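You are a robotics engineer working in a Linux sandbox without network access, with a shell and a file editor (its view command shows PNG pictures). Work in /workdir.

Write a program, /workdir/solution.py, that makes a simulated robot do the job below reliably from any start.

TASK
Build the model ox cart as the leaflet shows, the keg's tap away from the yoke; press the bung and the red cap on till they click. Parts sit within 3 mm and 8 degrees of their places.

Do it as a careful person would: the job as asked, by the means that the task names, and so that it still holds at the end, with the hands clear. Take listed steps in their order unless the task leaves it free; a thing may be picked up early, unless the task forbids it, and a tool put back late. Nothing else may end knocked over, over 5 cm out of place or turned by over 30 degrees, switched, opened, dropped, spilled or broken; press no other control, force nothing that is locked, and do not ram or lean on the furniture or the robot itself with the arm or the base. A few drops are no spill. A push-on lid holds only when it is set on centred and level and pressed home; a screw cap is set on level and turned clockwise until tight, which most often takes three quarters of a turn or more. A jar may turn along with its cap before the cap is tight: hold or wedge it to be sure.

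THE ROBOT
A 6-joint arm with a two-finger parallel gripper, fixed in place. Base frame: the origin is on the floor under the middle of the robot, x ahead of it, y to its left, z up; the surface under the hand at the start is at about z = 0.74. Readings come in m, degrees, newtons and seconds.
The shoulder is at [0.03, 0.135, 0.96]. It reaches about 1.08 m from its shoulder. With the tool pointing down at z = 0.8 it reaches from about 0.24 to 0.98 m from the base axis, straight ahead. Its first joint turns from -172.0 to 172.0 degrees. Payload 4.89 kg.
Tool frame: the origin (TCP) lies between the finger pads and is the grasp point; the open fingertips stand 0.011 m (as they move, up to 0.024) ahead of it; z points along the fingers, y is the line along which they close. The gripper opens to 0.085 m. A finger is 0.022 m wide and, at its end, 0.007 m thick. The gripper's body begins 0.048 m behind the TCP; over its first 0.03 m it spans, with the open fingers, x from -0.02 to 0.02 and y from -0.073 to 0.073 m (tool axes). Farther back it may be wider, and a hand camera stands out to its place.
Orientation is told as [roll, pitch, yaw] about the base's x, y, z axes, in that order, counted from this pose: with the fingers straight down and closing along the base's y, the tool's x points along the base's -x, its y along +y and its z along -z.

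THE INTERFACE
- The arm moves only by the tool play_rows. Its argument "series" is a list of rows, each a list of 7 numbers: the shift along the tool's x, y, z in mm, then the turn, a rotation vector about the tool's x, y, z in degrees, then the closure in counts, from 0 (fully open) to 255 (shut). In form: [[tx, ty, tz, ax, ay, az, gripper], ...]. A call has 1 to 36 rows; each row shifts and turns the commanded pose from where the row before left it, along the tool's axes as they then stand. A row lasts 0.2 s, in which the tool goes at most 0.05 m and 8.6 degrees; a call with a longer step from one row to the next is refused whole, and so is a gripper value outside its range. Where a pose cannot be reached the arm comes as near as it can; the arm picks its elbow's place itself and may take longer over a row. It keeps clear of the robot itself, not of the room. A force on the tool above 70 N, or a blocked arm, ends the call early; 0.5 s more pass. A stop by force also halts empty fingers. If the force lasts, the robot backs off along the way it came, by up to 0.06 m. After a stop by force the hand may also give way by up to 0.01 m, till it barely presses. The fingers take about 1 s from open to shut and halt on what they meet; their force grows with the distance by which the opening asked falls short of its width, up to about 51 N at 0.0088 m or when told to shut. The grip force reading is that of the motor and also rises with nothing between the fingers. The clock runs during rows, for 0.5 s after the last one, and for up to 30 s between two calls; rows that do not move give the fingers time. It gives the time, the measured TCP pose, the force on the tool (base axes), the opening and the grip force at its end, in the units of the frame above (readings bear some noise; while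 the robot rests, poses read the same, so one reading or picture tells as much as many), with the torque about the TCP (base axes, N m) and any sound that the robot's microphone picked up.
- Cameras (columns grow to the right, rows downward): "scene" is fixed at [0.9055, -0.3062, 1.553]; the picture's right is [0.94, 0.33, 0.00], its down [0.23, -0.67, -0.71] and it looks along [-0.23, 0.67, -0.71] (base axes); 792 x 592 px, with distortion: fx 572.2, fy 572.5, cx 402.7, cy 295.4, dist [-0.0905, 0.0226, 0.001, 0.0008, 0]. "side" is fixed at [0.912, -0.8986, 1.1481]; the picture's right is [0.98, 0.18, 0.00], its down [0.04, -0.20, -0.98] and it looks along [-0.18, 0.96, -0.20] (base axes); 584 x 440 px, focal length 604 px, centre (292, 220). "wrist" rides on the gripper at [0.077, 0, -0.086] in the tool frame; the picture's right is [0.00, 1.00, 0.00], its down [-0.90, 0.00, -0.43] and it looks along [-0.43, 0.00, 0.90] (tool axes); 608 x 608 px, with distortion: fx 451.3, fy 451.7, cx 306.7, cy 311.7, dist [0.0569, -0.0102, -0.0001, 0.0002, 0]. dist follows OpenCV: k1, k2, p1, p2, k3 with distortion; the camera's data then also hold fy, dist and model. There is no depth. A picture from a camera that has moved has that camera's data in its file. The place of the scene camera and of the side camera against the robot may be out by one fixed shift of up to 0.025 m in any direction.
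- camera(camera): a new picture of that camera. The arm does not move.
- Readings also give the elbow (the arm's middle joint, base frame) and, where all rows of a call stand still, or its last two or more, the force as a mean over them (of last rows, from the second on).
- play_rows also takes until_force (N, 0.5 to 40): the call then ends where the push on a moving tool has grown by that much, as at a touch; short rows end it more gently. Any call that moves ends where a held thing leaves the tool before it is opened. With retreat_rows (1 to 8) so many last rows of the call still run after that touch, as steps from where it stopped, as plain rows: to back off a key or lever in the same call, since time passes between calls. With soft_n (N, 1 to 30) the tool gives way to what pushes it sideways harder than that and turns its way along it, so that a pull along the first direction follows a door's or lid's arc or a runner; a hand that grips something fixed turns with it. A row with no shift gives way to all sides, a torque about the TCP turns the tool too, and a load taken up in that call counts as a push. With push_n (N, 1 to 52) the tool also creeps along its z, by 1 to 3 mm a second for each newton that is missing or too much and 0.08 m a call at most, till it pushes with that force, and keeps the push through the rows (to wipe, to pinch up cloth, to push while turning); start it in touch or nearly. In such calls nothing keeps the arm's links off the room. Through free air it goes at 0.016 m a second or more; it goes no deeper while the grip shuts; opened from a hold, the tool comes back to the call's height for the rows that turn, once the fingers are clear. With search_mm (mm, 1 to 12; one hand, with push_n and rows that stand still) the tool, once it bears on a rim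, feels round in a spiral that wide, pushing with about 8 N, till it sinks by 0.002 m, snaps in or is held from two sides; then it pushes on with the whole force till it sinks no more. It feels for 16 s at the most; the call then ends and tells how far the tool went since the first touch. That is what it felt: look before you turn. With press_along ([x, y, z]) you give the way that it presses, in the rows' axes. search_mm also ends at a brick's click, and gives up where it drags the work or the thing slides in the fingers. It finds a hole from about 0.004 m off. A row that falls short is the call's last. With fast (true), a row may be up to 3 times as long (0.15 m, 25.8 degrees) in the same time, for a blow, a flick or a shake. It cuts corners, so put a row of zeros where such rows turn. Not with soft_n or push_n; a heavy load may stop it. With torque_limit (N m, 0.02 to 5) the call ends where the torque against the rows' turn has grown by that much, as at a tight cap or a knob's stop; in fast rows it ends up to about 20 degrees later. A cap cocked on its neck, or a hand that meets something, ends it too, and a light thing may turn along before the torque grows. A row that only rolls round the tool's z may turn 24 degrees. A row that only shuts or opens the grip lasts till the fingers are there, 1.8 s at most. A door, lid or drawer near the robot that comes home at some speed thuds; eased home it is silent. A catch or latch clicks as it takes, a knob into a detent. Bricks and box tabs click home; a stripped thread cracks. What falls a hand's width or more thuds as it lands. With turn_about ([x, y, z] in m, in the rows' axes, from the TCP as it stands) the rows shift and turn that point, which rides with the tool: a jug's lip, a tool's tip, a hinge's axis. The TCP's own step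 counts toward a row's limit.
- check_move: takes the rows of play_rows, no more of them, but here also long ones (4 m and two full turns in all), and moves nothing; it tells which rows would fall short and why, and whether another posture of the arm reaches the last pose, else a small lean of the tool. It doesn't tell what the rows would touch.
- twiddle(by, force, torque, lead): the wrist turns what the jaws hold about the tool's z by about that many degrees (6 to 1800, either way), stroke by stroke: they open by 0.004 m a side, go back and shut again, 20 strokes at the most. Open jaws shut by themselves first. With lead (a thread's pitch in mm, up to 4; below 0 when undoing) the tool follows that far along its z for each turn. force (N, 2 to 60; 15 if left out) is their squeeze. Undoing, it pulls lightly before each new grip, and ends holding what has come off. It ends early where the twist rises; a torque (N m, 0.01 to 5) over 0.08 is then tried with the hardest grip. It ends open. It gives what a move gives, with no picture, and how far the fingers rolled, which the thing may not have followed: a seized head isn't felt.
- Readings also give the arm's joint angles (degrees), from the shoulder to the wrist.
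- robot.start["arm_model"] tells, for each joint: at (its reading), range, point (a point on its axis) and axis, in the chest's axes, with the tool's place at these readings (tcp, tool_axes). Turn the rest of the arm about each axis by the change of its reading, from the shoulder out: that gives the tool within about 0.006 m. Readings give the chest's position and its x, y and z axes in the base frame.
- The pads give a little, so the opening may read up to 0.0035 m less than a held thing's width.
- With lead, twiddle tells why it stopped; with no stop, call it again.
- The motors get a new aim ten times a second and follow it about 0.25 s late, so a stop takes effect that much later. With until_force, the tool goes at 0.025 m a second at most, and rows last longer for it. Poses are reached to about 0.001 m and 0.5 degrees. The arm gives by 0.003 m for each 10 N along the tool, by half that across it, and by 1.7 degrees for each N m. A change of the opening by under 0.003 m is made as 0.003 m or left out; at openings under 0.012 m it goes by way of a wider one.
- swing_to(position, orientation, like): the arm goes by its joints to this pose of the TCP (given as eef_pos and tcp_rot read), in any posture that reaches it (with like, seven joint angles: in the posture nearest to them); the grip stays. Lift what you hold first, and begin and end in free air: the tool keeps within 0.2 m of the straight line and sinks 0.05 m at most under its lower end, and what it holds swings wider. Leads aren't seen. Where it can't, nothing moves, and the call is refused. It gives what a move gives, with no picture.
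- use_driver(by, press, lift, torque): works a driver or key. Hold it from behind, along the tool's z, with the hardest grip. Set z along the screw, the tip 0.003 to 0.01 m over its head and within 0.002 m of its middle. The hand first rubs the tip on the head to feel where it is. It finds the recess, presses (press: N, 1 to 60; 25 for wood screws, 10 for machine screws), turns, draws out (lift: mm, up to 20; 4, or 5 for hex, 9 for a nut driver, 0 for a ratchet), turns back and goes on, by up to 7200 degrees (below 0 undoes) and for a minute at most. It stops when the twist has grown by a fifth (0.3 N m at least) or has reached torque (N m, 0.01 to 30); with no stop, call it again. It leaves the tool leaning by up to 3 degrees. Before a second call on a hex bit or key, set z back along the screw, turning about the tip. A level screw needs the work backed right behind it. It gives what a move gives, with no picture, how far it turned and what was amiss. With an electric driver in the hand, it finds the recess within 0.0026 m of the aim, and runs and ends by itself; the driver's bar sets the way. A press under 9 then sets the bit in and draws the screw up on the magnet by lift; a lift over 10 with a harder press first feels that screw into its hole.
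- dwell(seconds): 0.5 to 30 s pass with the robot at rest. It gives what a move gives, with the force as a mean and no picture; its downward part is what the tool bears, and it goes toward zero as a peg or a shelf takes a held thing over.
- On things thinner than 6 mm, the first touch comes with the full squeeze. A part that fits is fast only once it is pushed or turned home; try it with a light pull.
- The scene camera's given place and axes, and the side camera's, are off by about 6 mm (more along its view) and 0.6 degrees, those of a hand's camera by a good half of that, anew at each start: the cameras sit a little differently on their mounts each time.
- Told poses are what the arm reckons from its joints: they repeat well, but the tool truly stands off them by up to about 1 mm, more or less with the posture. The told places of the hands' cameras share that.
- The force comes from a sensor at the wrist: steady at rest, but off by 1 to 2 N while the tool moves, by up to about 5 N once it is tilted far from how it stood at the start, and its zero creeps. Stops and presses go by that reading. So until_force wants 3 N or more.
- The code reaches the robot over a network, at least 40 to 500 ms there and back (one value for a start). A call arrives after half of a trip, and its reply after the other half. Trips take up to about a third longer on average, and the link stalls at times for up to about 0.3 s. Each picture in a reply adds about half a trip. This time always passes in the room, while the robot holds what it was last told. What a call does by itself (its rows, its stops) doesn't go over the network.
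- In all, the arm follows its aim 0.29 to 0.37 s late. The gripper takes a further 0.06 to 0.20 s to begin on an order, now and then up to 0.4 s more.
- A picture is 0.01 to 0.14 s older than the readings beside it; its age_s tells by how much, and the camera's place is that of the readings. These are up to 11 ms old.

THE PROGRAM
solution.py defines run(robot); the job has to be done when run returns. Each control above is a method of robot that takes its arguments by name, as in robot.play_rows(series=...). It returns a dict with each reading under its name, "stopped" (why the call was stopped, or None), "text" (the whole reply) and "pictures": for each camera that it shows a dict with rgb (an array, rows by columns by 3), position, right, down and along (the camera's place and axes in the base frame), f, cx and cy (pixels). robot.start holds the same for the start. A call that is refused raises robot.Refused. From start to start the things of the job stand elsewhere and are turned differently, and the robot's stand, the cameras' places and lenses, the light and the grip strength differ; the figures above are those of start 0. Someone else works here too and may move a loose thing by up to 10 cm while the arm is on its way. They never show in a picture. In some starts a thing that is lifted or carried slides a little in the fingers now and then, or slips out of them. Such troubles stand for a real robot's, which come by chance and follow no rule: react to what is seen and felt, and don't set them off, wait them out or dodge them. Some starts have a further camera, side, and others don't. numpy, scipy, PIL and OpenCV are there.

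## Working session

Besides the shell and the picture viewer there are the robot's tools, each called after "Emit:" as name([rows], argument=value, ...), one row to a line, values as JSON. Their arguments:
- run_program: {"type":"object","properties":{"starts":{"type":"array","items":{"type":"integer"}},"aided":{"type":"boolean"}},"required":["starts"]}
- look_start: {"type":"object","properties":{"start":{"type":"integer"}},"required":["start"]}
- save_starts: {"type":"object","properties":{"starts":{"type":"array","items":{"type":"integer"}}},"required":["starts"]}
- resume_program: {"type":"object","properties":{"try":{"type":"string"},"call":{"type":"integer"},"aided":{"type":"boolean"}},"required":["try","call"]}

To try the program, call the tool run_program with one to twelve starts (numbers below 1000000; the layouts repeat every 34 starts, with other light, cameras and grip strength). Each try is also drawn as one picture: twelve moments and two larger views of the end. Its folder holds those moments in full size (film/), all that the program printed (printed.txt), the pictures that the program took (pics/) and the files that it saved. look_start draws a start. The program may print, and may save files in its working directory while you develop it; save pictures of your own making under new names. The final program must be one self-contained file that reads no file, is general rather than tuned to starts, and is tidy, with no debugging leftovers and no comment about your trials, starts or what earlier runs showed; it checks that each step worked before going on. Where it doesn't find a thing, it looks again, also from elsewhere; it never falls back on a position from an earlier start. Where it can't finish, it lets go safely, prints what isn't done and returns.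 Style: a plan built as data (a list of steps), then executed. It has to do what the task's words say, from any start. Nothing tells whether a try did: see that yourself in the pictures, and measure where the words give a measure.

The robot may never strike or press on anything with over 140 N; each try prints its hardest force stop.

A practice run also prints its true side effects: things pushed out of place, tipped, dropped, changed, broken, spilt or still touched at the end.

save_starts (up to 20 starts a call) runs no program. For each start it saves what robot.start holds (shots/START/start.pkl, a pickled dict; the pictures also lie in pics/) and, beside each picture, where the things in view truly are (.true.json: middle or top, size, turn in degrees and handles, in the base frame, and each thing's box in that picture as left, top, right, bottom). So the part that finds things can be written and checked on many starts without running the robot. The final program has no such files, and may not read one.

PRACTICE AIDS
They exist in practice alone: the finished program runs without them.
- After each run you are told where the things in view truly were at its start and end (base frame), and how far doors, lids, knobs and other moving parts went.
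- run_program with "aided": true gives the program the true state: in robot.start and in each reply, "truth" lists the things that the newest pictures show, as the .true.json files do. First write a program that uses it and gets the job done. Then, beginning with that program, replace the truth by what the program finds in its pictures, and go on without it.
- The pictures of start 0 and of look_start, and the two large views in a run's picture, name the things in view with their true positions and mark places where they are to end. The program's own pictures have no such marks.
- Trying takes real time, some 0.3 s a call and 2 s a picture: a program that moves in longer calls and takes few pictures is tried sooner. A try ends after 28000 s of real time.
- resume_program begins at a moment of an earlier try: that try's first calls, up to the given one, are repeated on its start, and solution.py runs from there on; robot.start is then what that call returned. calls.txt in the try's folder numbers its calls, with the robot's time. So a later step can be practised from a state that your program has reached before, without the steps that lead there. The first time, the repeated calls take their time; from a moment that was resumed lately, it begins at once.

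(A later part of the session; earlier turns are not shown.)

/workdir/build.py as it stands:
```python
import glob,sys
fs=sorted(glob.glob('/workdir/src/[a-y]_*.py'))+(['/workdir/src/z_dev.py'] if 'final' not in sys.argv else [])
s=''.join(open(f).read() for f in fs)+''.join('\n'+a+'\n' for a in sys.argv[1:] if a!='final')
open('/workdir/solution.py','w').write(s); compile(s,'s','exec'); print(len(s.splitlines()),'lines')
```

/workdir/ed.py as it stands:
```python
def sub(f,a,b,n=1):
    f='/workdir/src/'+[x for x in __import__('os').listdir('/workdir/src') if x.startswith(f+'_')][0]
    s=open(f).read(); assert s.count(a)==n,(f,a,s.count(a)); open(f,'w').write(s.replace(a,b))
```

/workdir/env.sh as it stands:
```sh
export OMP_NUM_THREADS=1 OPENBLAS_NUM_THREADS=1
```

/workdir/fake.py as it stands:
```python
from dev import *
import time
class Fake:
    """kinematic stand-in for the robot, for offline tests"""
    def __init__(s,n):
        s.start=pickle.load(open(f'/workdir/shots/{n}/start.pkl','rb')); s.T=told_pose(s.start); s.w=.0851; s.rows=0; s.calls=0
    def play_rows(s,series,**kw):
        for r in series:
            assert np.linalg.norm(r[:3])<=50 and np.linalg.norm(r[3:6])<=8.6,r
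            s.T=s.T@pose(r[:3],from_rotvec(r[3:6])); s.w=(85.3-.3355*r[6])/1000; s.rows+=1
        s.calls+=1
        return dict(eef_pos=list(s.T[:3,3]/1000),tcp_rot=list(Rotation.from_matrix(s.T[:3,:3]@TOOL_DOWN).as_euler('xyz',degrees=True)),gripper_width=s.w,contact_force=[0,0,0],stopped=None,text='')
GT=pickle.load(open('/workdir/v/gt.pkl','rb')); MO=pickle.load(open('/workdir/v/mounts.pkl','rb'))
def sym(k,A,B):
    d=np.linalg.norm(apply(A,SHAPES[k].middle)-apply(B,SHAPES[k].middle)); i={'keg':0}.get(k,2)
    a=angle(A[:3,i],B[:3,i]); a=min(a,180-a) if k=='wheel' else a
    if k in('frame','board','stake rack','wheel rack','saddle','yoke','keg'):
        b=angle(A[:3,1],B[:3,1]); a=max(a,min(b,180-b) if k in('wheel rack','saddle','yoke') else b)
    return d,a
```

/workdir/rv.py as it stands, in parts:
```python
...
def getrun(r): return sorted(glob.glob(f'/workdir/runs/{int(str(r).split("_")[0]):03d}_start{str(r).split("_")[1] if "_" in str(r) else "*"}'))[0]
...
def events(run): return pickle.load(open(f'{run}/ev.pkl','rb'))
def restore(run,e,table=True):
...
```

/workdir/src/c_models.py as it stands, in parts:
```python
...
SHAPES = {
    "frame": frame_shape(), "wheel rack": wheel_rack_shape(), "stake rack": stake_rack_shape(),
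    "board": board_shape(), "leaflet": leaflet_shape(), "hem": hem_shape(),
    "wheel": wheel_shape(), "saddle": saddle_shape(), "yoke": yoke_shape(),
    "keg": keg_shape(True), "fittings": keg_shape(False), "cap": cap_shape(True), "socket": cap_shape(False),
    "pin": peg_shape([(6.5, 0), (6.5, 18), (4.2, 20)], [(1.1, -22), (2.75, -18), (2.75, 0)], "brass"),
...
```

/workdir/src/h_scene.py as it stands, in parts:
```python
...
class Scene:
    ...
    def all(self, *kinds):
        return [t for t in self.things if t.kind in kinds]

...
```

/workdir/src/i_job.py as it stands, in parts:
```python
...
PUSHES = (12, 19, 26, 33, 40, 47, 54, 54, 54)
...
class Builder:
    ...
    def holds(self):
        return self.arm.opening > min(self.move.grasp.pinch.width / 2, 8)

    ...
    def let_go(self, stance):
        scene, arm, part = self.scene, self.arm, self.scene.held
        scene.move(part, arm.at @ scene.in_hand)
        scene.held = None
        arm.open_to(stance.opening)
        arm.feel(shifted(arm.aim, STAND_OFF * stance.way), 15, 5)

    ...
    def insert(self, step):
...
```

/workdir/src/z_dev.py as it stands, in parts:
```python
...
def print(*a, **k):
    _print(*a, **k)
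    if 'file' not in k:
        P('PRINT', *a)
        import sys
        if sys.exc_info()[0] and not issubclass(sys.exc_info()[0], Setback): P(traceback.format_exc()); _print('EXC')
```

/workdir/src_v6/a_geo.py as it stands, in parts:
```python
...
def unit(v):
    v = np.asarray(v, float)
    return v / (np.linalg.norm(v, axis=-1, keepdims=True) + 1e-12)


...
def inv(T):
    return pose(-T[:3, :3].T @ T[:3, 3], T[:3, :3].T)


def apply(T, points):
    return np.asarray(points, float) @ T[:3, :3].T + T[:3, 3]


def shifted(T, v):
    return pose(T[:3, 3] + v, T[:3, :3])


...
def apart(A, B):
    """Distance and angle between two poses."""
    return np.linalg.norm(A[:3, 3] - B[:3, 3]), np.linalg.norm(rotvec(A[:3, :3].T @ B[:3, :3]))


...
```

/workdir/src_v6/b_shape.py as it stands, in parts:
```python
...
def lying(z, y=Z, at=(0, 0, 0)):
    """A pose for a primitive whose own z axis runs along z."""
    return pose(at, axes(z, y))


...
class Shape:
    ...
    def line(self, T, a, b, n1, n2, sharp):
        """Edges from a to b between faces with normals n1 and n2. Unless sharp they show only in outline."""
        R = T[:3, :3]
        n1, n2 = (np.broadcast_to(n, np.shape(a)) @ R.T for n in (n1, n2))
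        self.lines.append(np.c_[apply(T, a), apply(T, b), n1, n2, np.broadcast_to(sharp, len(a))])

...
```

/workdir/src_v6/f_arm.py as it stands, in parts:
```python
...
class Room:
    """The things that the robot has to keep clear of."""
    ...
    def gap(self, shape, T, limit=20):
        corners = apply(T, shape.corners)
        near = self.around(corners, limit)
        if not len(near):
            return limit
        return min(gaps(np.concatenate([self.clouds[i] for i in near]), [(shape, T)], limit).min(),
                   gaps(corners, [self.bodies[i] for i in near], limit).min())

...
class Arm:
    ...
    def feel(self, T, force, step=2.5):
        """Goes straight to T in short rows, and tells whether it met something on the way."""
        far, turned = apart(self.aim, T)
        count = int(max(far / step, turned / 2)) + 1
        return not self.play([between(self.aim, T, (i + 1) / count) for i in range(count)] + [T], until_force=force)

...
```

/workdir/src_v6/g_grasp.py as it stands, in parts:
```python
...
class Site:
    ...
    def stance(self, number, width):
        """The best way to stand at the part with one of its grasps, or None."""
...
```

```bash
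cd /workdir; cat src/f_arm.py; cat src/z_dev.py
```

```text
# ---------------------------------------------------------------- moving the arm

# How far the arm gives for each newton, along the tool's axes.
GIVE = np.array([0.25, 0.25, 0.45])


class Setback(Exception):
    """Something went otherwise than planned; the step can be tried again."""


class Blocked(Setback):
    """No way was found for the arm, so it has not moved."""


class Room:
    """The things that the robot has to keep clear of."""

    def __init__(self, kinematics, bodies):
        self.kinematics, self.bodies = kinematics, bodies
        self.clouds = [apply(T, shape.cloud) for shape, T in bodies]
        self.boxes = np.array([(c.min(0), c.max(0)) for c in self.clouds]).reshape(-1, 2, 3)

    def around(self, points, limit):
        return np.flatnonzero(np.all((self.boxes[:, 0] < points.max(0) + limit) & (self.boxes[:, 1] > points.min(0) - limit), 1))

    def gap(self, shape, T, limit=20):
        corners = apply(T, shape.corners)
        near = self.around(corners, limit)
        if not len(near):
            return limit
        return min(gaps(np.concatenate([self.clouds[i] for i in near]), [(shape, T)], limit).min(),
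                   gaps(corners, [self.bodies[i] for i in near], limit).min())

    def clearance(self, tool, opening, load=None):
        """The least distance of the arm, the hand and its load (shape, pose in the hand) from everything else."""
        q = self.kinematics.joints(tool)
        if np.isnan(q[0]):
            return -np.inf
        elbow, first, second, third = self.kinematics.links(q)[1]
        balls = np.concatenate([np.linspace(a, b, 6) for a, b in [
            ((elbow + first) / 2, first), (first + 0.2 * (first - second), second), (second + 0.2 * (second - third), third),
            (third - 20 * tool[:3, 2], third + 40 * tool[:3, 2])]])
        found = [gaps(balls, [self.bodies[i] for i in self.around(balls, 80)], 80).min() - 58, balls[:, 2].min() - TABLE - 62]
        for shape, T in [(hand_shape(round(opening)), tool)] + ([(load[0], tool @ load[1])] if load else []):
            height = (shape.corners @ T[2, :3]).min() + T[2, 3] - TABLE
            found += [self.gap(shape, T), height + 4 * (height > 0.85)]
        return min(found)


def paced(path, longest=44.0, count=1):
    """Poses along a path over 0..1, one for each row, that start and stop gently."""
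    while True:
        s = np.linspace(0, 1, count + 1)
        poses = [path(x) for x in 0.25 * s + 0.75 * s * s * (3 - 2 * s)]
        worst = max(max(d / longest, a / 7.8) for d, a in map(apart, poses, poses[1:]))
        if worst <= 1:
            return poses[1:]
        count = int(count * min(worst, 3)) + 1


def route(room, A, B, opening, load=None):
    """Rows' poses from A to B: up as far as needed, across by the joints, and down. None if there is no way."""
    kinematics = room.kinematics

    def clear(poses, margin):
        middles = [between(a, b, 0.5) for a, b in zip(poses, poses[1:])]
        return all(room.clearance(T, opening, load) >= margin for T in poses + middles)

    def lifts(T):
        """Poses above T for as long as the way up is free, drawn in to stay in reach, or back from under something."""
        margin = min(room.clearance(T, opening, load) - 1, 3)
        found = [T]
        while found[-1][2, 3] < TABLE + 400 and len(found) < 24:
            ups = [shifted(found[-1], 25 * Z - pull * unit(T[:3, 3] * (1, 1, 0))) for pull in (0, 10, 25, 50, -25)]
            ups += [shifted(found[-1], -25 * T[:3, 2]), shifted(found[-1], Z - 25 * unit(T[:3, 2] * (1, 1, 0)))]
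            up = next((U for U in ups if kinematics.joints(U)[2] > 18 and clear([found[-1], U], margin)), None)
            if up is None:
                break
            found.append(up)
        return found

    def leg(poses):
        along = lambda s: between(poses[min(int(s), len(poses) - 2)], poses[min(int(s), len(poses) - 2) + 1], s - min(int(s), len(poses) - 2))
        return paced(lambda s: along(s * (len(poses) - 1))) if len(poses) > 1 else []

    if np.isnan(kinematics.joints(np.array([A, B]))).any():
        return None
    ups, downs = lifts(A), lifts(B)
    lowest = 180 if np.linalg.norm((A - B)[:2, 3]) > 150 else 0
    for height in TABLE + np.arange(lowest, 420, 30):
        i, j = (min(np.searchsorted([T[2, 3] for T in side], height), len(side) - 1) for side in (ups, downs))
        qa, qb = kinematics.joints(np.array([ups[i], downs[j]]))
        across = paced(lambda s: kinematics.links(qa + s * (qb - qa))[0])
        if clear([ups[i]] + across, 8 if len(across) < 4 else 16):
            return leg(ups[:i + 1]) + across + leg(downs[j::-1])
    return None


class Arm:
    """Drives the robot, and keeps track of the pose that it was last told (aim) and the one that it reads (at)."""

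    def __init__(self, robot):
        self.robot, self.kinematics, self.clicked = robot, Kinematics(robot.start), False
        self.shift, self.twist = np.zeros(3), np.eye(4)
        self.read(robot.start)
        self.aim, self.closure = self.at, 0

    def reckon_from(self, T):
        """Takes T for the pose in which the tool stands, and corrects the readings by as much from now on."""
        self.shift, self.twist = (T - self.told)[:3, 3], pose(R=self.told[:3, :3].T @ T[:3, :3])
        self.at, self.aim = T, T @ inv(self.at) @ self.aim

    def read(self, reply):
        self.told, self.opening = told_pose(reply), 1000 * reply["gripper_width"]
        self.at = shifted(self.told @ self.twist, self.shift)
        self.force = np.array(reply["contact_force"])
        self.listen(reply)

    def listen(self, reply):
        self.clicked |= bool(re.search("heard:.*(snap|click)", reply["text"]))

    def picture(self):
        reply = self.robot.camera(camera="wrist")
        self.listen(reply)
        return reply["pictures"]["wrist"]

    def play(self, poses, **options):
        """Runs through the poses, one a row, and tells whether it got to the end."""
        for first in range(0, len(poses), 36):
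            some = poses[first:first + 36]
            steps = [self.twist @ inv(a) @ b @ inv(self.twist) for a, b in zip([self.aim] + some, some)]
            rows = [[*D[:3, 3].tolist(), *rotvec(D[:3, :3]).tolist(), self.closure] for D in steps]
            try:
                reply = self.robot.play_rows(series=rows, **options)
            except self.robot.Refused as refusal:
                raise Setback(f"the robot refused a move: {refusal}")
            self.read(reply)
            if reply["stopped"] or "out of reach" in reply["text"]:
                self.aim = self.at
                return False
            self.aim = some[-1]
        return True

    def follow(self, poses, wary=0):
        """A move through free air, which over its last wary millimetres would end at a touch."""
        first = max([0] + [i + 1 for i, T in enumerate(poses) if apart(T, poses[-1])[0] >= wary])
        if wary:
            arrived = self.play(poses[:first]) and self.play(poses[first:] + poses[-1:], until_force=12)
        else:
            arrived = self.play(poses + poses[-1:])
        if not arrived:
            raise Setback("the arm was stopped on its way")
        far, turned = apart(self.aim, self.at)
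        if far > 1.6 or turned > 0.8:
            self.aim = self.at
        else:
            self.aim = between(self.aim, self.at, 0.3)

    def line(self, T, longest=30.0):
        self.follow(paced(lambda s: between(self.aim, T, s), longest))

    def feel(self, T, force, step=2.5):
        """Goes straight to T in short rows, and tells whether it met something on the way."""
        far, turned = apart(self.aim, T)
        count = int(max(far / step, turned / 2)) + 1
        return not self.play([between(self.aim, T, (i + 1) / count) for i in range(count)] + [T], until_force=force)

    def bear(self, force):
        """Shifts the aim by as much as the arm gives, so that the force on the tool comes to read as asked."""
        R = self.aim[:3, :3]
        self.play([shifted(self.aim, R @ (GIVE * (R.T @ (self.force - force))))] * 3)

    def open_to(self, opening):
        closure = int(np.clip(round((85.3 - opening) / 0.3355), 0, 255))
        if closure != self.closure:
            self.closure = closure
            self.play([self.aim])

    def shut(self):
        self.closure = 255
        self.play([self.aim, self.aim])


# ======== dev hooks
import pickle, time, traceback, os
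np.set_printoptions(precision=2, suppress=True, linewidth=200)
LOG = open('log.txt', 'w'); EV = []; T0 = time.time(); NP = [0]; B = [None]; NC = [0]
def P(*a): print(f'[{NC[0]} p{NP[0]} {time.time()-T0:.0f}s]', *a, file=LOG, flush=True)
def d6(A, Bb): return np.r_[Bb[:3, 3] - A[:3, 3], rotvec(Bb[:3, :3] @ A[:3, :3].T)]
def wrap(cls, name):
    def deco(f):
        old = getattr(cls, name)
        setattr(cls, name, lambda self, *a, **k: f(old, self, *a, **k))
    return deco
def snap(tag, **k):
    sc = B[0].scene
    EV.append(dict(tag=tag, pic=NP[0], call=NC[0], mount=sc.mount, told=sc.told, opening=sc.arm.opening, in_hand=sc.in_hand, held=sc.things.index(sc.held) if sc.held else None,
                   fitted={n: sc.things.index(t) for n, t in B[0].done.items() if t in sc.things},
                   things=[(t.kind, t.T, sc.things.index(t.host) if t.host in sc.things else None) for t in sc.things], **k))
    pickle.dump(EV, open('ev.pkl', 'wb'))
AG = [0, 0]; _agreement = agreement
def agreement(shape, *a):
    r = _agreement(shape, *a)
    if B[0] and B[0].scene.held and shape is B[0].scene.held.shape: AG[:] = max(AG[0], r[0]), AG[1] + 1
    return r
class Spy:
    def __init__(s, r): s.r = r; s.start = r.start; s.Refused = r.Refused; s.truth = None
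    def camera(s, **k):
        r = s.r.camera(**k); NP[0] += 1; NC[0] += 1; p = r['pictures'][k['camera']]; s.truth = r.get('truth')
        os.makedirs('mine', exist_ok=True)
        pickle.dump(dict(p, rgb=cv2.imencode('.jpg', np.asarray(p['rgb']), [1, 98, cv2.IMWRITE_JPEG_SAMPLING_FACTOR, cv2.IMWRITE_JPEG_SAMPLING_FACTOR_444])[1], truth=s.truth), open(f'mine/{NP[0]}.pkl', 'wb')); return r
    def play_rows(s, **k):
        r = s.r.play_rows(**k); NC[0] += 1
        extra = [l for l in r['text'].split('\n') if not l.startswith(('t:', 'eef', 'tcp', 'contact', 'wrist', 'grip', 'joint', 'elbow', 'chest', 'mean', 'stopped in row', 'stops so far'))]
        if extra or (r['stopped'] and 'as was asked' not in r['stopped']): P('  TEXT', r['stopped'], extra, r['contact_force'])
        return r
@wrap(Builder, '__init__')
def _(old, s, robot): old(s, Spy(robot)); B[0] = s
@wrap(Scene, 'survey')
def _(old, s):
    old(s); P('survey', s.mount[:3, 3], s.arm.shift, [(t.kind, t.middle[:2].round().tolist()) for t in s.things if not t.host]); snap('survey'); pickle.dump(s.palette.astype('f2'), open('pal.pkl', 'wb'))
@wrap(Scene, 'spot')
def _(old, s, kind, views, *a, **k):
    v, T = old(s, kind, views, *a, **k); th = k.get('thing') or (a[2] if len(a) > 2 else None)
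    P('  spot', kind, len(views), round(v, 2), '' if T is None else d6(th.T, T) if th else T[:3, 3].round()); snap('spot', kind=kind, n=len(views), T=T); return v, T
@wrap(Scene, 'refit')
def _(old, s, thing, view, spread, others, *a):
    T = thing.T; ok = old(s, thing, view, spread, others, *a)
    P('  refit', thing.kind, ok, round(merit(thing.shape, thing.T, view, others, s.palette), 2), d6(T, thing.T)); snap('refit'); return ok
@wrap(Builder, 'take')
def _(old, s, part):
    move = s.move
    P('take', part.kind, part.middle, 'cost', round(move.cost, 1), 'tilt', round(angle(move.take.tool[:3, 2], -Z)), round(angle(move.put.tool[:3, 2], -Z)), move.grasp.pinch[:3], 'open', move.take.opening, move.put.opening)
    old(s, part); P('  held', round(s.arm.opening, 1), s.arm.force, d6(inv(move.grasp.T), s.scene.in_hand))
@wrap(Builder, 'nudge')
def _(old, s, part):
    F = s.scene.all('frame')[0].T; P('nudge', part.kind, apply(inv(F), part.middle)); snap('nudge'); r = old(s, part); P('  nudged', r, apply(inv(F), part.middle), s.arm.opening, round(angle(s.arm.aim[:3, 2], -Z))); return r
@wrap(Builder, 'plan_move')
def _(old, s, step, part, *a, **k):
    r = old(s, step, part, *a, **k)
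    if k or not r: P('plan', step.kind, part.kind, k, bool(r), part.middle.round()); snap('plan')
    return r
@wrap(Builder, 'sight')
def _(old, s, *a):
    T = s.scene.in_hand; AG[:] = 0, 0; r = old(s, *a); P('  sight', round(AG[0], 2), AG[1], d6(T, s.scene.in_hand)); snap('sight'); return r
@wrap(Arm, 'feel')
def _(old, s, T, force, *a):
    e = d6(s.aim, s.at); r = old(s, T, force, *a); P('  feel', force, r, 'before', e[:3], 'after', d6(T, s.at), s.force); return r
@wrap(Builder, 'sits')
def _(old, s, step, part, views):
    r = old(s, step, part, views); g = nearest_alike(part.kind, s.goal(step)[0], part.T); D = inv(g) @ part.T
    P('  sits', part.kind, r, round(merit(part.shape, part.T, views, s.scene.bodies(part), s.scene.palette), 2), D[:3, 3], rotvec(D[:3, :3])); snap('sits'); return r
@wrap(Arm, 'play')
def _(old, s, poses, **o):
    a = s.at; r = old(s, poses, **o)
    if 'push_n' in o: P('  push', o['push_n'], d6(a, s.at)[:3], s.force)
    return r
@wrap(Arm, 'bear')
def _(old, s, f):
    a = s.at; old(s, f); P('  bear', f, d6(a, s.at), s.force)
@wrap(Arm, 'reckon_from')
def _(old, s, T):
    d = d6(s.at, T); old(s, T)
    if np.abs(d[:3]).max() > 1.0 or np.abs(d[3:]).max() > 0.3: P('  reckon', d)
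@wrap(Builder, 'build')
def _(old, s):
    r = old(s); snap('end'); return r
_run = run
def run(robot):
    try: _run(robot)
    except Exception: P(traceback.format_exc()); print(traceback.format_exc()[-600:])
    P('end')
_print = print
def print(*a, **k):
    _print(*a, **k)
    if 'file' not in k:
        P('PRINT', *a)
        import sys
        if sys.exc_info()[0] and not issubclass(sys.exc_info()[0], Setback): P(traceback.format_exc()); _print('EXC')
```

```bash
cd /workdir; cat src/c_models.py
```

```text
# ---------------------------------------------------------------- the kit, its racks and the gripper

TABLE, REACH = 740.0, 1170.0
ACROSS = pose(R=np.c_[Y, Z, X])
STAKE_HOLES = [(x, y) for x in (-109, -45, 19) for y in (-41, 41)]
RACK_HOLES = [(x, y) for x in (-50, 0, 50) for y in (-25, 25)]


def frame_shape():
    s = Shape()
    s.box((-155, 155), (-100, 100), (0, 14.6), "dark")
    s.prism([(-130, -50), (39.5, -50), (62.5, -36.2), (86, -8.7), (86, 8.7), (62.5, 36.2), (39.5, 50), (-130, 50)],
            90, 104, "bed")
    s.box((86, 152.3), (-8.7, 8.7), (90, 104), "bed")
    s.box((130.4, 140.4), (-5, 5), (104, 115.6), "pale")
    s.lathe([(2.75, 115.6), (2.75, 125), (2, 126)], "pale", pose((135.4, 0, 0)))
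    for hole in STAKE_HOLES:
        s.opening(circle(4.85, 16) + hole, 104)
    for x in (-73, -17):
        s.opening(rectangle(x - 5.5, x + 5.5, -14.5, 14.5), 104)
    for side in (-1, 1):
        s.lathe([(8, 50), (8, 102), (5.7, 105)], "pale", lying(side * Y, at=(-45, 0, 78)), 32)
        s.bore(3.1, side * 91.8, 0, 8, pose((-45, 0, 78), turn(Z, 90)))
    s.lathe([(12.5, -50), (12.5, 50)], None, lying(Y, at=(-45, 0, 78)))
    s.lathe([(5.8, 14.6), (5.8, 90)], None, pose((105.5, 0, 0)))
    s.box((-65, -25), (-25, 25), (14.6, 90), seen=False)
    return s.done()


def wheel_rack_shape():
    s = Shape()
    s.box((-55, 55), (-60, 60), (0, 7), "blue")
    for y in (-49, -27, 27, 49):
        s.box((-50, 50), (y - 3.7, y + 3.7), (7, 27), "blue")
    return s.done()


def stake_rack_shape():
    s = Shape()
    s.box((-70, 140), (-45, 45), (0, 28), "blue")
    for y in (-25, 25):
        s.opening(circle(3.3, 12) + (110, y), 28)
    return s.done()


def board_shape():
    s = Shape()
    s.box((-215, 25), (-90, 90), (0, 18), "blue")
    for x in (-185, -135):
        s.opening(rectangle(x - 6, x + 6, -62.8, -33.2), 18)
    s.opening(circle(6.5, 16) + (-60, 50), 18)
    for y in (28.5, 71.5):
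        s.box((-164.5, -105.5), (y - 3.5, y + 3.5), (18, 23), "blue")
    s.box((-9, 9), (-11, 11), (18, 52), "blue", seen=False)
    return s.done()


def leaflet_shape():
    s = Shape()
    s.box((-214, 214), (0, 315), (-1, 1), "white", pose((0, 0, 1), turn(X, 59)))
    s.box((-214, 214), (0, 190), (0, 2), "white")
    for x in (-140, 140):
        s.prism([(0, 0), (190, 0), (103, 171)], x - 1, x + 1, None, ACROSS, seen=False)
    return s.done()


def hem_shape():
    """The white strip along which a leaflet's stand meets the table."""
    s = Shape()
    s.box((-214, 214), (0, 16), (0, 2), "white", seen=False)
    return s.done()


def wheel_shape():
    s = Shape()
    s.lathe([(58, -6), (58, 6)], "dark", n=64)
    s.lathe([(14, -15), (14, 15)], "bed")
    for side in (-1, 1):
        s.opening(circle(8.65), 15, lying(side * Z, Y))
    return s.done().repaint("iron", lambda x, y, z: np.hypot(x, y) > 55)


def peg_shape(head, shank, paint):
    s = Shape()
    s.lathe(head, paint)
    s.lathe(shank, paint, rings=[0])
    return s.done()


def saddle_shape():
    s = Shape()
    s.prism(mirrored([(29, 0), (29, 21), (26, 21), (13, 8)]), -7, 7, "pale", ACROSS)
    s.prism(mirrored([(11.5, -11), (14, -8.5), (14, 0)]), -4.8, 4.8, "pale", ACROSS)
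    return s.done()


def keg_shape(body):
    s = Shape()
    half = [(28.5, 10), (27.8, 25), (27.4, 31.2), (25.9, 41), (25.3, 47.2), (23.9, 50.2)]
    s.lathe([(r, -x) for r, x in half[::-1]] + half, "oak" if body else None, lying(X), 48,
            [0, 1, 2, 3, 4, 7, 8, 9, 10, 11], body)
    s.bore(6.25, 0, 0, 28.5, np.eye(4))
    s.lathe([(2.9, -71), (2.9, -50.2)], "brass", lying(X, at=(0, 0, -11.2)), 12, [])
    s.lathe([(4.4, -15), (4.4, -4)], "brass", pose((-60, 0, 0)), 12)
    s.box((-61, -59), (-7.4, 7.4), (-3.7, 3.9), "brass")
    s.lathe([(2.9, -21), (2.9, -11.2)], "brass", pose((-71, 0, 0)), 12, [0])
    return s.done().repaint("iron", lambda x, y, z: (np.abs(np.abs(np.abs(x) - 36) - 8) < 3) & (np.hypot(y, z) > 24))


def yoke_shape():
    s = Shape()
    s.prism(mirrored([(18, 0), (34, 4), (56, 4), (72, -1), (72, 13), (56, 18), (34, 18), (18, 14)]), -10, 10,
            "pale", ACROSS)
    s.opening(rectangle(-5.7, 5.7, -5.7, 5.7), 14)
    for y in (-61.2, -29, 29, 61.2):
        s.lathe([(2.2, -25), (2.2, 3)], "dark", pose((0, y, 0)), 12, [0])
    return s.done()


def cap_shape(whole):
    s = Shape()
    s.lathe([(9, 0), (9, 12), (8.2, 15.4), (5.8, 18.1), (2.3, 19.7), (0.5, 20)], "red", seen=whole)
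    s.rim(np.c_[circle(3.3, 16), np.zeros(16)], -Z)
    return s.done()


def fingertip(opening):
    """How far the fingertips stand ahead of the TCP."""
    return np.sqrt(57.5 ** 2 - (opening / 2 - 5.7) ** 2) - 33.0


@functools.cache
def pads_shape(opening):
    """The two finger pads, in the tool frame."""
    s = Shape()
    a = np.radians(np.arange(0, 91, 15))
    outline = mirrored([(11, -37.4), *np.c_[6 + 5 * np.cos(a), 5 * np.sin(a) - 5]])
    for side in (-1, 1):
        T = pose((0, side * opening / 2, fingertip(opening)), np.c_[side * X, Z, -side * Y])
        s.prism(outline, -6.5, -1.5, T=T)
        metal = len(s.lines)
        s.prism(outline, -1.5, 0, T=T)
        for line in s.lines[metal:]:
            line[:, 12] = 0
        s.box((-7, 7), (-40, -9), (-13.5, -5.5), T=T, seen=False)
        s.box((-7, 7), (-60, -38.4), (-30, -2), T=T, seen=False)
    return s.done()


@functools.cache
def hand_shape(opening, camera=True):
    """The room that the gripper takes up, in the tool frame."""
    s, w, t = Shape(), opening / 2, fingertip(opening)
    wide, back = 63 + 0.35 * min(w, 20), -63 - 0.55 * w
    for side in (-1, 1):
        T = pose(R=np.c_[side * Y, Z, side * X])
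        s.box((w, w + 7.5), (t - 38, t), (-11, 11), T=T, seen=False)
        s.prism([(w + 6, t - 40), (w + 20, t - 40), (w + 14, t - 14), (w + 6, t - 6)], -9, 9, T=T, seen=False)
        s.prism([(w, t - 60), (w + 35, t - 60), (w + 35, t - 46), (w + 20, t - 35), (w, t - 38)], -16, 16,
                T=T, seen=False)
        s.solid([(y, z, x) for x in (-21, 21) for y, z in
                 [(0, -98), (42, -98), (wide, back - 9), (wide, back + 4), (w + 33, t - 50), (w + 2, t - 46), (0, -60)]], T=T)
    if camera:
        s.lathe([(43, -200), (43, -96), (26, -66)], n=32, seen=False)
        s.solid([(x, y, z) for y in (-18, 18) for x, z in [(30, -124), (30, -100), (91, -77), (104, -108), (76, -121)]])
        s.box((-56, -20), (-21, 21), (-123, -78), seen=False)
    return s.done()


SHAPES = {
    "frame": frame_shape(), "wheel rack": wheel_rack_shape(), "stake rack": stake_rack_shape(),
    "board": board_shape(), "leaflet": leaflet_shape(), "hem": hem_shape(),
    "wheel": wheel_shape(), "saddle": saddle_shape(), "yoke": yoke_shape(),
    "keg": keg_shape(True), "fittings": keg_shape(False), "cap": cap_shape(True), "socket": cap_shape(False),
    "pin": peg_shape([(6.5, 0), (6.5, 18), (4.2, 20)], [(1.1, -22), (2.75, -18), (2.75, 0)], "brass"),
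    "bung": peg_shape([(9, 0), (9, 15), (7, 17)], [(4.3, -8), (5.75, -6), (5.75, 0)], "dark"),
    "stake": peg_shape([(6.5, 0), (6, 71), (4.1, 75)], [(3, -12), (4.5, -10), (4.5, 0)], "pale"),
}

# Where the racks hold things upright.
SEATS = {
    "wheel": [("wheel rack", lying(Y, at=(0, y, 65))) for y in (-38, 38)],
    "stake": [("stake rack", pose((x, y, 28))) for x, y in RACK_HOLES],
    "pin": [("stake rack", pose((110, y, 28))) for y in (-25, 25)],
    "saddle": [("board", pose((x, -48, 18))) for x in (-185, -135)],
    "bung": [("board", pose((-60, 50, 18)))],
    "yoke": [("board", pose((0, 0, 52)))],
}
RACKS = {"board": "yoke", "stake rack": "stake", "wheel rack": "wheel"}


def stocked(rack):
    """A rack together with the parts that come in it."""
    s = Shape()
    for shape, T in [(SHAPES[rack], np.eye(4))] + [(SHAPES[RACKS[rack]], T) for _, T in SEATS[RACKS[rack]]]:
        for solid, paint in zip(shape.solids, shape.paints):
            s.solid(solid, paint, T)
        s.line(T, *np.split(shape.edges[:, :12], 4, 1), shape.edges[:, 12])
    return s.done()


SHAPES.update({"full " + rack: stocked(rack) for rack in RACKS})


def resting(kind, *turns):
    """Poses in which a thing lies on level ground, with its middle over the origin."""
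    shape = SHAPES[kind]
    return [pose(-R @ shape.middle * (1, 1, 0) - (shape.corners @ R[2]).min() * Z, R) for R in turns]


UPRIGHT, ON_SIDE, ON_END, ON_HEAD = np.eye(3), turn(Y, 90), turn(X, 90), turn(Y, 180)
RESTS = {kind: resting(kind, *turns) for kind, turns in {
    **{kind: [UPRIGHT] for kind in SHAPES},
    "wheel": [UPRIGHT, ON_SIDE], "pin": [ON_SIDE], "bung": [ON_SIDE, ON_HEAD, UPRIGHT], "stake": [ON_SIDE],
    "cap": [UPRIGHT, ON_SIDE, ON_HEAD], "saddle": [UPRIGHT, ON_SIDE, ON_END, ON_HEAD], "yoke": [ON_SIDE, ON_END, ON_HEAD, UPRIGHT],
    "keg": [ON_SIDE] + [turn(X, roll) for roll in np.arange(0, 360, 22.5)]}.items()}
# How a part that has fallen may also stand, or lean on something.
ODD_RESTS = {kind: resting(kind, *[turn(Y, tilt) for tilt in tilts]) for kind, tilts in {
    "wheel": (20, 45, 70), "pin": (0, 45, 135, 180), "stake": (0, 30, 60, 120, 150, 180),
    "cap": (30, 55, 130, 155), "saddle": (45, 135), "yoke": (45, 135)}.items()}
STEADY_RESTS = {kind: rests[:-1] if kind in ("bung", "cap", "yoke") else rests for kind, rests in RESTS.items()}
```

```bash
cd /workdir; . ./env.sh; cat t54.py; cat rv.py; cat t41.py; cat t44.py | head -40; python t54.py 2>&1 | tail -40
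```

```text
from rv import *
seen=set()
for run in sorted(glob.glob('/workdir/runs/0[12]*_start*'))[::-1]:
    s=int(run.split('start')[1])%34
    if s in seen or not os.path.exists(run+'/ev.pkl'): continue
    try: e=[e for e in events(run) if e['tag']=='survey'][0]
    except Exception: continue
    if 'things' not in e: continue
    try: b,sc=restore(run,e)
    except Exception: continue
    seen.add(s); F=sc.all('frame')[0].T; out=[]
    for side in (1,-1):
        for t in sc.all('leaflet',*RACKS):
            room=Room(None,[(SHAPES['full '+t.kind] if t.kind in RACKS else t.shape,t.T)])
            g=min(room.gap(SHAPES['wheel'],F@lying(Y,at=(-45,side*y,78)),40) for y in (67,90,110,124))
            if g<30: out.append((t.kind,round(float(g),1)))
    print(s,out,end='; ')
from fake import *
def getrun(r): return sorted(glob.glob(f'/workdir/runs/{int(str(r).split("_")[0]):03d}_start{str(r).split("_")[1] if "_" in str(r) else "*"}'))[0]
def pic(run,n):
    p=pickle.load(open(f'{run}/mine/{n}.pkl','rb')); p['rgb']=cv2.imdecode(p['rgb'],1); return p
def events(run): return pickle.load(open(f'{run}/ev.pkl','rb'))
def restore(run,e,table=True):
    b=Builder(Fake(0)); sc=b.scene; sc.mount,sc.told=e['mount'],e['told']; sc.arm.opening=e['opening']
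    sc.things=[Thing(k,T) for k,T,h in e['things']]
    for t,(k,T,h) in zip(sc.things,e['things']): t.host=sc.things[h] if h is not None else None
    sc.held=sc.things[e['held']] if e['held'] is not None else None; sc.in_hand=e['in_hand']
    b.done={n:sc.things[i] for n,i in e['fitted'].items()}
    if os.path.exists(f'{run}/pal.pkl'): sc.palette=pickle.load(open(f'{run}/pal.pkl','rb')).astype('f4')
    if table: sc.within_table=lambda p: table_of(run)(p)
    return b,sc
@functools.cache
def table_of(run):
    f=f'{run}/table.npy'; g=np.c_[np.mgrid[-150:1250:2.5,-250:1150:2.5].reshape(2,-1).T+1,np.zeros(560*560)]
    if not os.path.exists(f):
        e=[e for e in events(run) if e['tag']=='survey'][0]; b,sc=restore(run,e,False)
        np.save(f,table_map([sc.view(pic(run,i)) for i in range(1,e['pic']+1)],sc.bodies(),sc.palette)(g).reshape(560,560).astype('f2'))
    w=np.load(f).astype('f4'); return lambda p: w[tuple(np.int32((p[...,:2]-(-150,-250))/2.5).clip(0,559).T)]
def overlay(sc,v,s=1.5,extra=(),box=None):
    im=cv2.resize((v.image[:,:,::-1]//32).astype("u1"),None,fx=s,fy=s,interpolation=cv2.INTER_CUBIC)
    B=sc.bodies()+([(sc.held.shape,v.tool@sc.in_hand)] if sc.held else [])+list(extra)
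    for i,(S,T) in enumerate(B+[(pads_shape(round(sc.arm.opening,1)),v.tool)]):
        bl=v.blockers
        if i==len(B): v.blockers=[]
        t=Trace(S,T,v,B[:i]+B[i+1:],count=500).search(2); v.blockers=bl
        for u,o,c in zip(t.uv,t.offset,t.contrast):
            p=(u+.5)*s-.5; cv2.circle(im,(int(p[0]*16),int(p[1]*16)),11,(0,255,0) if abs(o)<1 and c>.05 else (255,0,255),-1,cv2.LINE_AA,4)
    if box: im=im[int(box[1]*s):int(box[3]*s),int(box[0]*s):int(box[2]*s)]
    return im
if __name__=='__main__':
    run=getrun(sys.argv[1]); E=events(run); ims=[]; s=float(os.environ.get('S',1.2)); box=eval(os.environ.get('BOX','None'))
    for n in map(int,sys.argv[2:]):
        m=min([e['pic'] for e in E if e['pic']>=n] or [E[-1]['pic']]); e=[e for e in E if e['pic']==m][-1]
        b,sc=restore(run,e); v=sc.view(pic(run,n))
        ims.append(overlay(sc,v,s,[(SHAPES[e['kind']],e['T'])] if e['tag']=='spot' and e['T'] is not None else [],box) if not os.environ.get('RAW') else cv2.resize((v.image[:,:,::-1]//32).astype("u1"),None,fx=s,fy=s))
    sheet(ims,'v/a.png',int(os.environ.get('C',2 if len(ims) in (2,4) else 3)),1,sys.argv[2:])
# offline whole plan on every known layout, with perturbed poses:  t41.py seed [layouts]
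from t17 import *
def simulate(name,L,seed):
    rng=np.random.default_rng(seed); b,sc=build(L); msg=f'{name}: '; T0=time.time(); sc.mount=pose((77,0,-86),axes((-.43,0,.9),(-.9,0,-.43)))
    for t in sc.things:
        if not t.host and seed: sc.move(t,shifted(pivoted(t.T,turn(Z,rng.normal()*.4),t.shape.middle),rng.normal(size=3)*(1.2,1.2,.3)))
    sc.within_table=table_of('/workdir/runs/'+have[name][0]); b.done={n:None for n,s in enumerate(PLAN) if s.action!='fit'}; tl=lambda T:angle(T[:3,2],-Z); bad=False
    def do(part,mv):
        part.T=mv.put.tool@inv(mv.grasp.T); part.host=None; sc.arm.aim=shifted(mv.put.tool,STAND_OFF*mv.put.way)
        return f' {mv.cost:.0f}'+'r'*mv.grasp.pinch.rough + (f'({tl(mv.take.tool):.0f},{tl(mv.put.tool):.0f})' if tl(mv.take.tool)+tl(mv.put.tool)>8 else '')+'s'*len(b.shunned)
    while left:=[n for n in range(len(PLAN)) if n not in b.done]:
        number=b.next_number(left); step=PLAN[number]; b.shunned=[]; m=''; t0=time.time()
        for part in sc.all(*PINCHES):
            if not part.host and part.kind!=step.kind and b.bars(step,part.shape,part.T):
                mv=b.plan_move(step,part,aside=True); m+=' ASIDE '+part.kind+(do(part,mv) if mv else 'NONE')
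        sp=[t for t in sc.all(step.kind) if t not in b.done.values() and t.T[2,3]>700]
        if not sp: msg+=f'no {step.kind}; '; b.done[number]=None; continue
        sp.sort(key=lambda t:(bool(t.host),np.linalg.norm(t.middle-b.goal(step)[0][:3,3])))
        for k in range(8):
            part=sp[0]; mv=b.plan_move(step,part,13+4*k); tg=mv and mv.site.step
            if not mv:
                m+=' NONE'+('@goal' if b.plan_move(step,part,aside=True) else '@here'); sp.pop(0)
                if sp: continue
                break
            m+=do(part,mv)
            if tg:
                if tg is step: break
                part.host=b.host(tg); m+='AXLE' if tg.host=='frame' else 'SEAT'
        else: m+=' LOOP'
        if len(m)>2: msg+=step.kind+m+(f' [{time.time()-t0:.0f}s]; ' if time.time()-t0>12 else '; ')
        part.T=b.goal(step)[0]; part.host=b.host(step); b.done[number]=part
    print(msg,round(time.time()-T0),flush=True)
if __name__=='__main__':
    have=pickle.load(open('v/layouts.pkl','rb'))
    for n in map(int,sys.argv[2:]) if sys.argv[2:] else sorted(have): simulate(n,have[n][1],int(sys.argv[1]))
# offline recovery after a drop on the way:  t44.py kind seed [every]
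from t17 import *
have=pickle.load(open('v/layouts.pkl','rb')); tl=lambda T:angle(T[:3,2],-Z)
def stage(L,kind,nth):
    b,sc=build(L); sc.mount=pose((77,0,-86),axes((-.43,0,.9),(-.9,0,-.43))); b.done={n:None for n,s in enumerate(PLAN) if s.action!='fit'}
    while True:
        number=b.next_number([n for n in range(len(PLAN)) if n not in b.done]); step=PLAN[number]
        part=[t for t in sc.all(step.kind) if t not in b.done.values()][0]
        if step.kind==kind:
            if nth==0: return b,sc,step,part
            nth-=1
        part.T=b.goal(step)[0]; part.host=b.host(step); b.done[number]=part
def recover(b,sc,step,part):
    m=''; sc.arm.aim=pose((600,400,1080),looking(35))
    for k in range(8):
        mv=b.plan_move(step,part,13+4*k); tg=mv and mv.site.step
        if not mv:
            if b.plan_move(step,part,aside=True): return m+' FAIL@goal'
            P=Corner(sc.room(part),part.shape,part.T,sc.within_table).nudges()
            p=next((p for p in P if route(sc.room(),sc.arm.aim,p.start,p.opening)),None)
            if not p: return m+f' FAIL({len(P)})'
            m+=f' [{"drag" if p.opening else "push"} t{tl(p.start):.0f} {np.linalg.norm(p.shift):.0f}]'
            part.T=shifted(part.T,p.shift-4*unit(p.shift)*(p.opening==0)); lv=footholds(part.middle[None,:2],sc.room(part).bodies)[:,2]; low=apply(part.T,part.shape.corners)[:,2].min(); lv=lv[lv<low+4]
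            if len(lv): part.T=shifted(part.T,(lv.max()-low)*Z)
            continue
        part.T=mv.put.tool@inv(mv.grasp.T); part.host=None; sc.arm.aim=shifted(mv.put.tool,STAND_OFF*mv.put.way)
        m+=f' {mv.cost:.0f}'+'r'*mv.grasp.pinch.rough+(f'({tl(mv.take.tool):.0f},{tl(mv.put.tool):.0f})' if tl(mv.take.tool)+tl(mv.put.tool)>8 else '')
        if tg is step: return m
        if tg: part.host=b.host(tg); m+='S'
    return m+' FAIL loop'
def case(n,kind,seed):
    rng=np.random.default_rng([seed,n]); b,sc,step,part=stage(have[n][1],kind,rng.integers({'wheel':2,'pin':2,'saddle':2,'stake':6}.get(kind,1)))
    sc.within_table=table_of('/workdir/runs/'+have[n][0]); room=sc.room(part); fx=[(t.shape,t.T) for t in sc.all('frame',*RACKS)]; u=(1-np.cos(np.pi*rng.uniform()))/2
    for i in range(400):
        c=part.middle+u*(b.goal(step)[0][:3,3]-part.middle)+(20+i/8)*rng.normal(size=3)
        R=RESTS[kind][0 if rng.uniform()<.6 else rng.integers(len(RESTS[kind]))]
        if kind=='yoke' and abs(R[2,1])>.5: continue
        Ts=[pose(p+0.1*Z,turn(Z,rng.uniform(0,360)))@R for p in footholds(c[None,:2],fx)][::-1]
        if Ts and room.gap(part.shape,shifted(Ts[0],2.5*Z))>1.5 and np.linalg.norm(c[:2])<1080 and sc.within_table(c)>0: break
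    part.T,part.host=Ts[0],None
9 []; 30 []; 28 []; 5 []; 1 []; 33 []; 32 [('stake rack', 0.1)]; 3 []; 29 []; 24 []; 31 []; 27 [('wheel rack', 29.7)]; 25 []; 23 []; 19 []; 16 []; 26 []; 22 []; 20 []; 8 []; 6 []; 4 []; 18 [('wheel rack', 25.2)]; 15 []; 14 [('board', 22.9)]; 13 []; 12 []; 11 []; 10 []; 7 []; 21 []; 2 []; 17 []; 0 []; 
```

```bash
cd /workdir; ls runs/023_start32 runs/023_start32/film | head -40; cat lg.sh; cat mv.py
```

```text
runs/023_start32:
calls.txt
ev.pkl
film
film.png
log.txt
mine
pal.pkl
pics
printed.txt
solution.py

runs/023_start32/film:
00_0s.png
01_25s.png
02_76s.png
03_145s.png
04_189s.png
05_272s.png
06_342s.png
07_474s.png
08_588s.png
09_727s.png
10_1004s.png
11_1074s.png
#!/bin/bash
# lg.sh run from to [grep -v pattern]
f=$(ls -d runs/$(printf %03d ${1%%_*})_start$( [[ $1 == *_* ]] && echo ${1##*_} || echo '*') | head -1)/log.txt
awk -v a=$2 -v b=$3 '{n=substr($1,2)+0; if(n>=a&&n<=b)print}' $f | grep -v "feel 40 False\|feel 15 False\|${4:-zzzz}" | sed 's/array(//g; s/  */ /g; s/\[ /[/g' | cut -c1-${W:-170}
# mv.py run:pic ... -> v/a.png
from rv import *
ims=[]; s=float(os.environ.get('S',0.9)); box=eval(os.environ.get('BOX','None'))
for a in sys.argv[1:]:
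    r,n=a.split(':'); raw=n.endswith('r'); n=int(n.rstrip('r')); run=getrun(r); E=events(run)
    m=min([e['pic'] for e in E if e['pic']>=n] or [E[-1]['pic']]); e=[e for e in E if e['pic']==m][-1]
    b,sc=restore(run,e); v=sc.view(pic(run,n))
    if raw:
        im=cv2.resize((v.image[:,:,::-1]//32).astype("u1"),None,fx=s,fy=s,interpolation=cv2.INTER_CUBIC)
        ims.append(im[int(box[1]*s):int(box[3]*s),int(box[0]*s):int(box[2]*s)] if box else im)
    else: ims.append(overlay(sc,v,s,[(SHAPES[e['kind']],e['T'])] if e['tag']=='spot' and e['T'] is not None else [],box))
sheet(ims,'v/a.png',int(os.environ.get('C',2 if len(ims) in (2,4) else 3)),1,sys.argv[1:])
```

```bash
cd /workdir; . ./env.sh; cat > t55.py <<'E'
from rv import *
run=getrun('23_32'); e=[e for e in events(run) if e['tag']=='survey'][0]; b,sc=restore(run,e)
F=sc.all('frame')[0].T; t=sc.all('stake rack')[0]; D=inv(F)@t.T; print(D.round(2)); print(apply(D,t.shape.corners).round(1))
for s in sc.all('stake'): print(apply(inv(F),s.T[:3,3]).round(1))
for up in (0,7,14):
  for y in (118,120,122,124,126,128):
    W=F@lying(Y,at=(-45,y,78+up))
    print(up,y,[round(float(Room(None,bs).gap(SHAPES['wheel'],W,40)),1) for bs in ([(t.shape,t.T)],[(s.shape,s.T) for s in sc.all('stake')],[(SHAPES['frame'],F)])])
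E
python t55.py
```

```text
[[ -0.07   1.    -0.   -63.4 ]
 [ -1.    -0.07  -0.   273.04]
 [ -0.     0.     1.     0.11]
 [  0.     0.     0.     1.  ]]
[[-103.2  346.1    0.1]
 [-103.2  346.1   28.1]
 [-118.5  136.7   -0. ]
 [-118.5  136.7   28. ]
 [ -28.7  130.1    0.1]
 [ -28.8  130.1   28.1]
 [ -13.4  339.6    0.2]
 [ -13.4  339.6   28.2]]
[-84.7 324.7  28.1]
[-34.9 321.1  28.2]
[-88.4 274.9  28.1]
[-38.5 271.2  28.1]
[-92.  225.   28.1]
[-42.2 221.3  28.1]
0 118 [5.9, 40.0, -2.0]
0 120 [3.9, 40.0, 0.0]
0 122 [2.1, 40.0, 2.0]
0 124 [0.1, 40.0, 4.0]
0 126 [-1.9, 40.0, 6.0]
0 128 [-3.9, 40.0, 8.0]
7 118 [5.9, 40.0, -2.0]
7 120 [3.9, 40.0, 0.0]
7 122 [2.1, 40.0, 2.0]
7 124 [0.4, 40.0, 4.0]
7 126 [-0.7, 40.0, 6.0]
7 128 [-1.0, 40.0, 8.0]
14 118 [6.7, 40.0, -2.0]
14 120 [6.0, 40.0, 0.0]
14 122 [6.0, 40.0, 2.0]
14 124 [6.0, 40.0, 4.0]
14 126 [6.0, 40.0, 6.0]
14 128 [6.0, 40.0, 8.0]
```

View /workdir/runs/023_start32/film/00_0s.png

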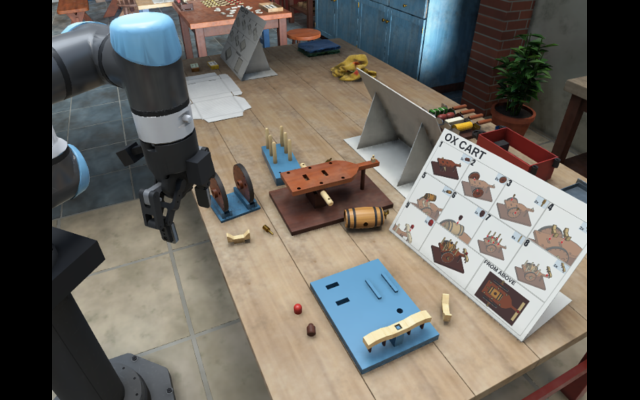

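```bash
cd /workdir; . ./env.sh; cat > /tmp/e.py <<'E'
import sys; sys.path.insert(0,'/workdir')
from ed import sub
sub('i','61 * side * Y','55 * side * Y')
sub('i','return shifted(stance.tool, site.out + 14 * unit(site.out))','return shifted(stance.tool, 1.1 * site.out + 13 * Z)')
sub('i','''            arm.line(shifted(tool, out))
            try:''','''            for above in (13, 0):
                arm.line(shifted(tool, out + above * Z))
            try:''')
sub('i','arm.feel(shifted(tool, out + 6 * unit(out)), 25, 4)','arm.feel(shifted(tool, out + 6 * unit(out) * Z), 25, 4)')
sub('i','''        arm.line(shifted(tool, site.out))
        arm.feel(shifted(tool, -2 * unit(site.out)), 7, 2)
        self.let_go(stance)''','''        for aside in (0, 2, -2, 4, -4):
            there = shifted(tool, aside * tool[:3, 1])
            arm.line(shifted(there, site.out))
            arm.feel(shifted(there, -2 * unit(site.out)), 7, 2)
            if apart(arm.at, there)[0] < 6 or not self.holds():
                break
        self.let_go(stance)''')
sub('i','''            # A catch springs back if it is let go half way, so it is pushed home while the fingers keep the part straight.
            for push in PUSHES:''','''            # The fingers keep the part straight as it meets its catch, but under a hard push it would slide in them.
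            for push in PUSHES[:2]:''')
sub('i','"bung": 5, "stake"','"bung": 8, "stake"')
E
python /tmp/e.py && python build.py && timeout 500 python t41.py 1 32 27 18 14
```

```text
2327 linesTraceback (most recent call last):
  File "/workdir/t41.py", line 35, in <module>
    for n in map(int,sys.argv[2:]) if sys.argv[2:] else sorted(have): simulate(n,have[n][1],int(sys.argv[1]))
                                                                                 ~~~~^^^
KeyError: 32
```

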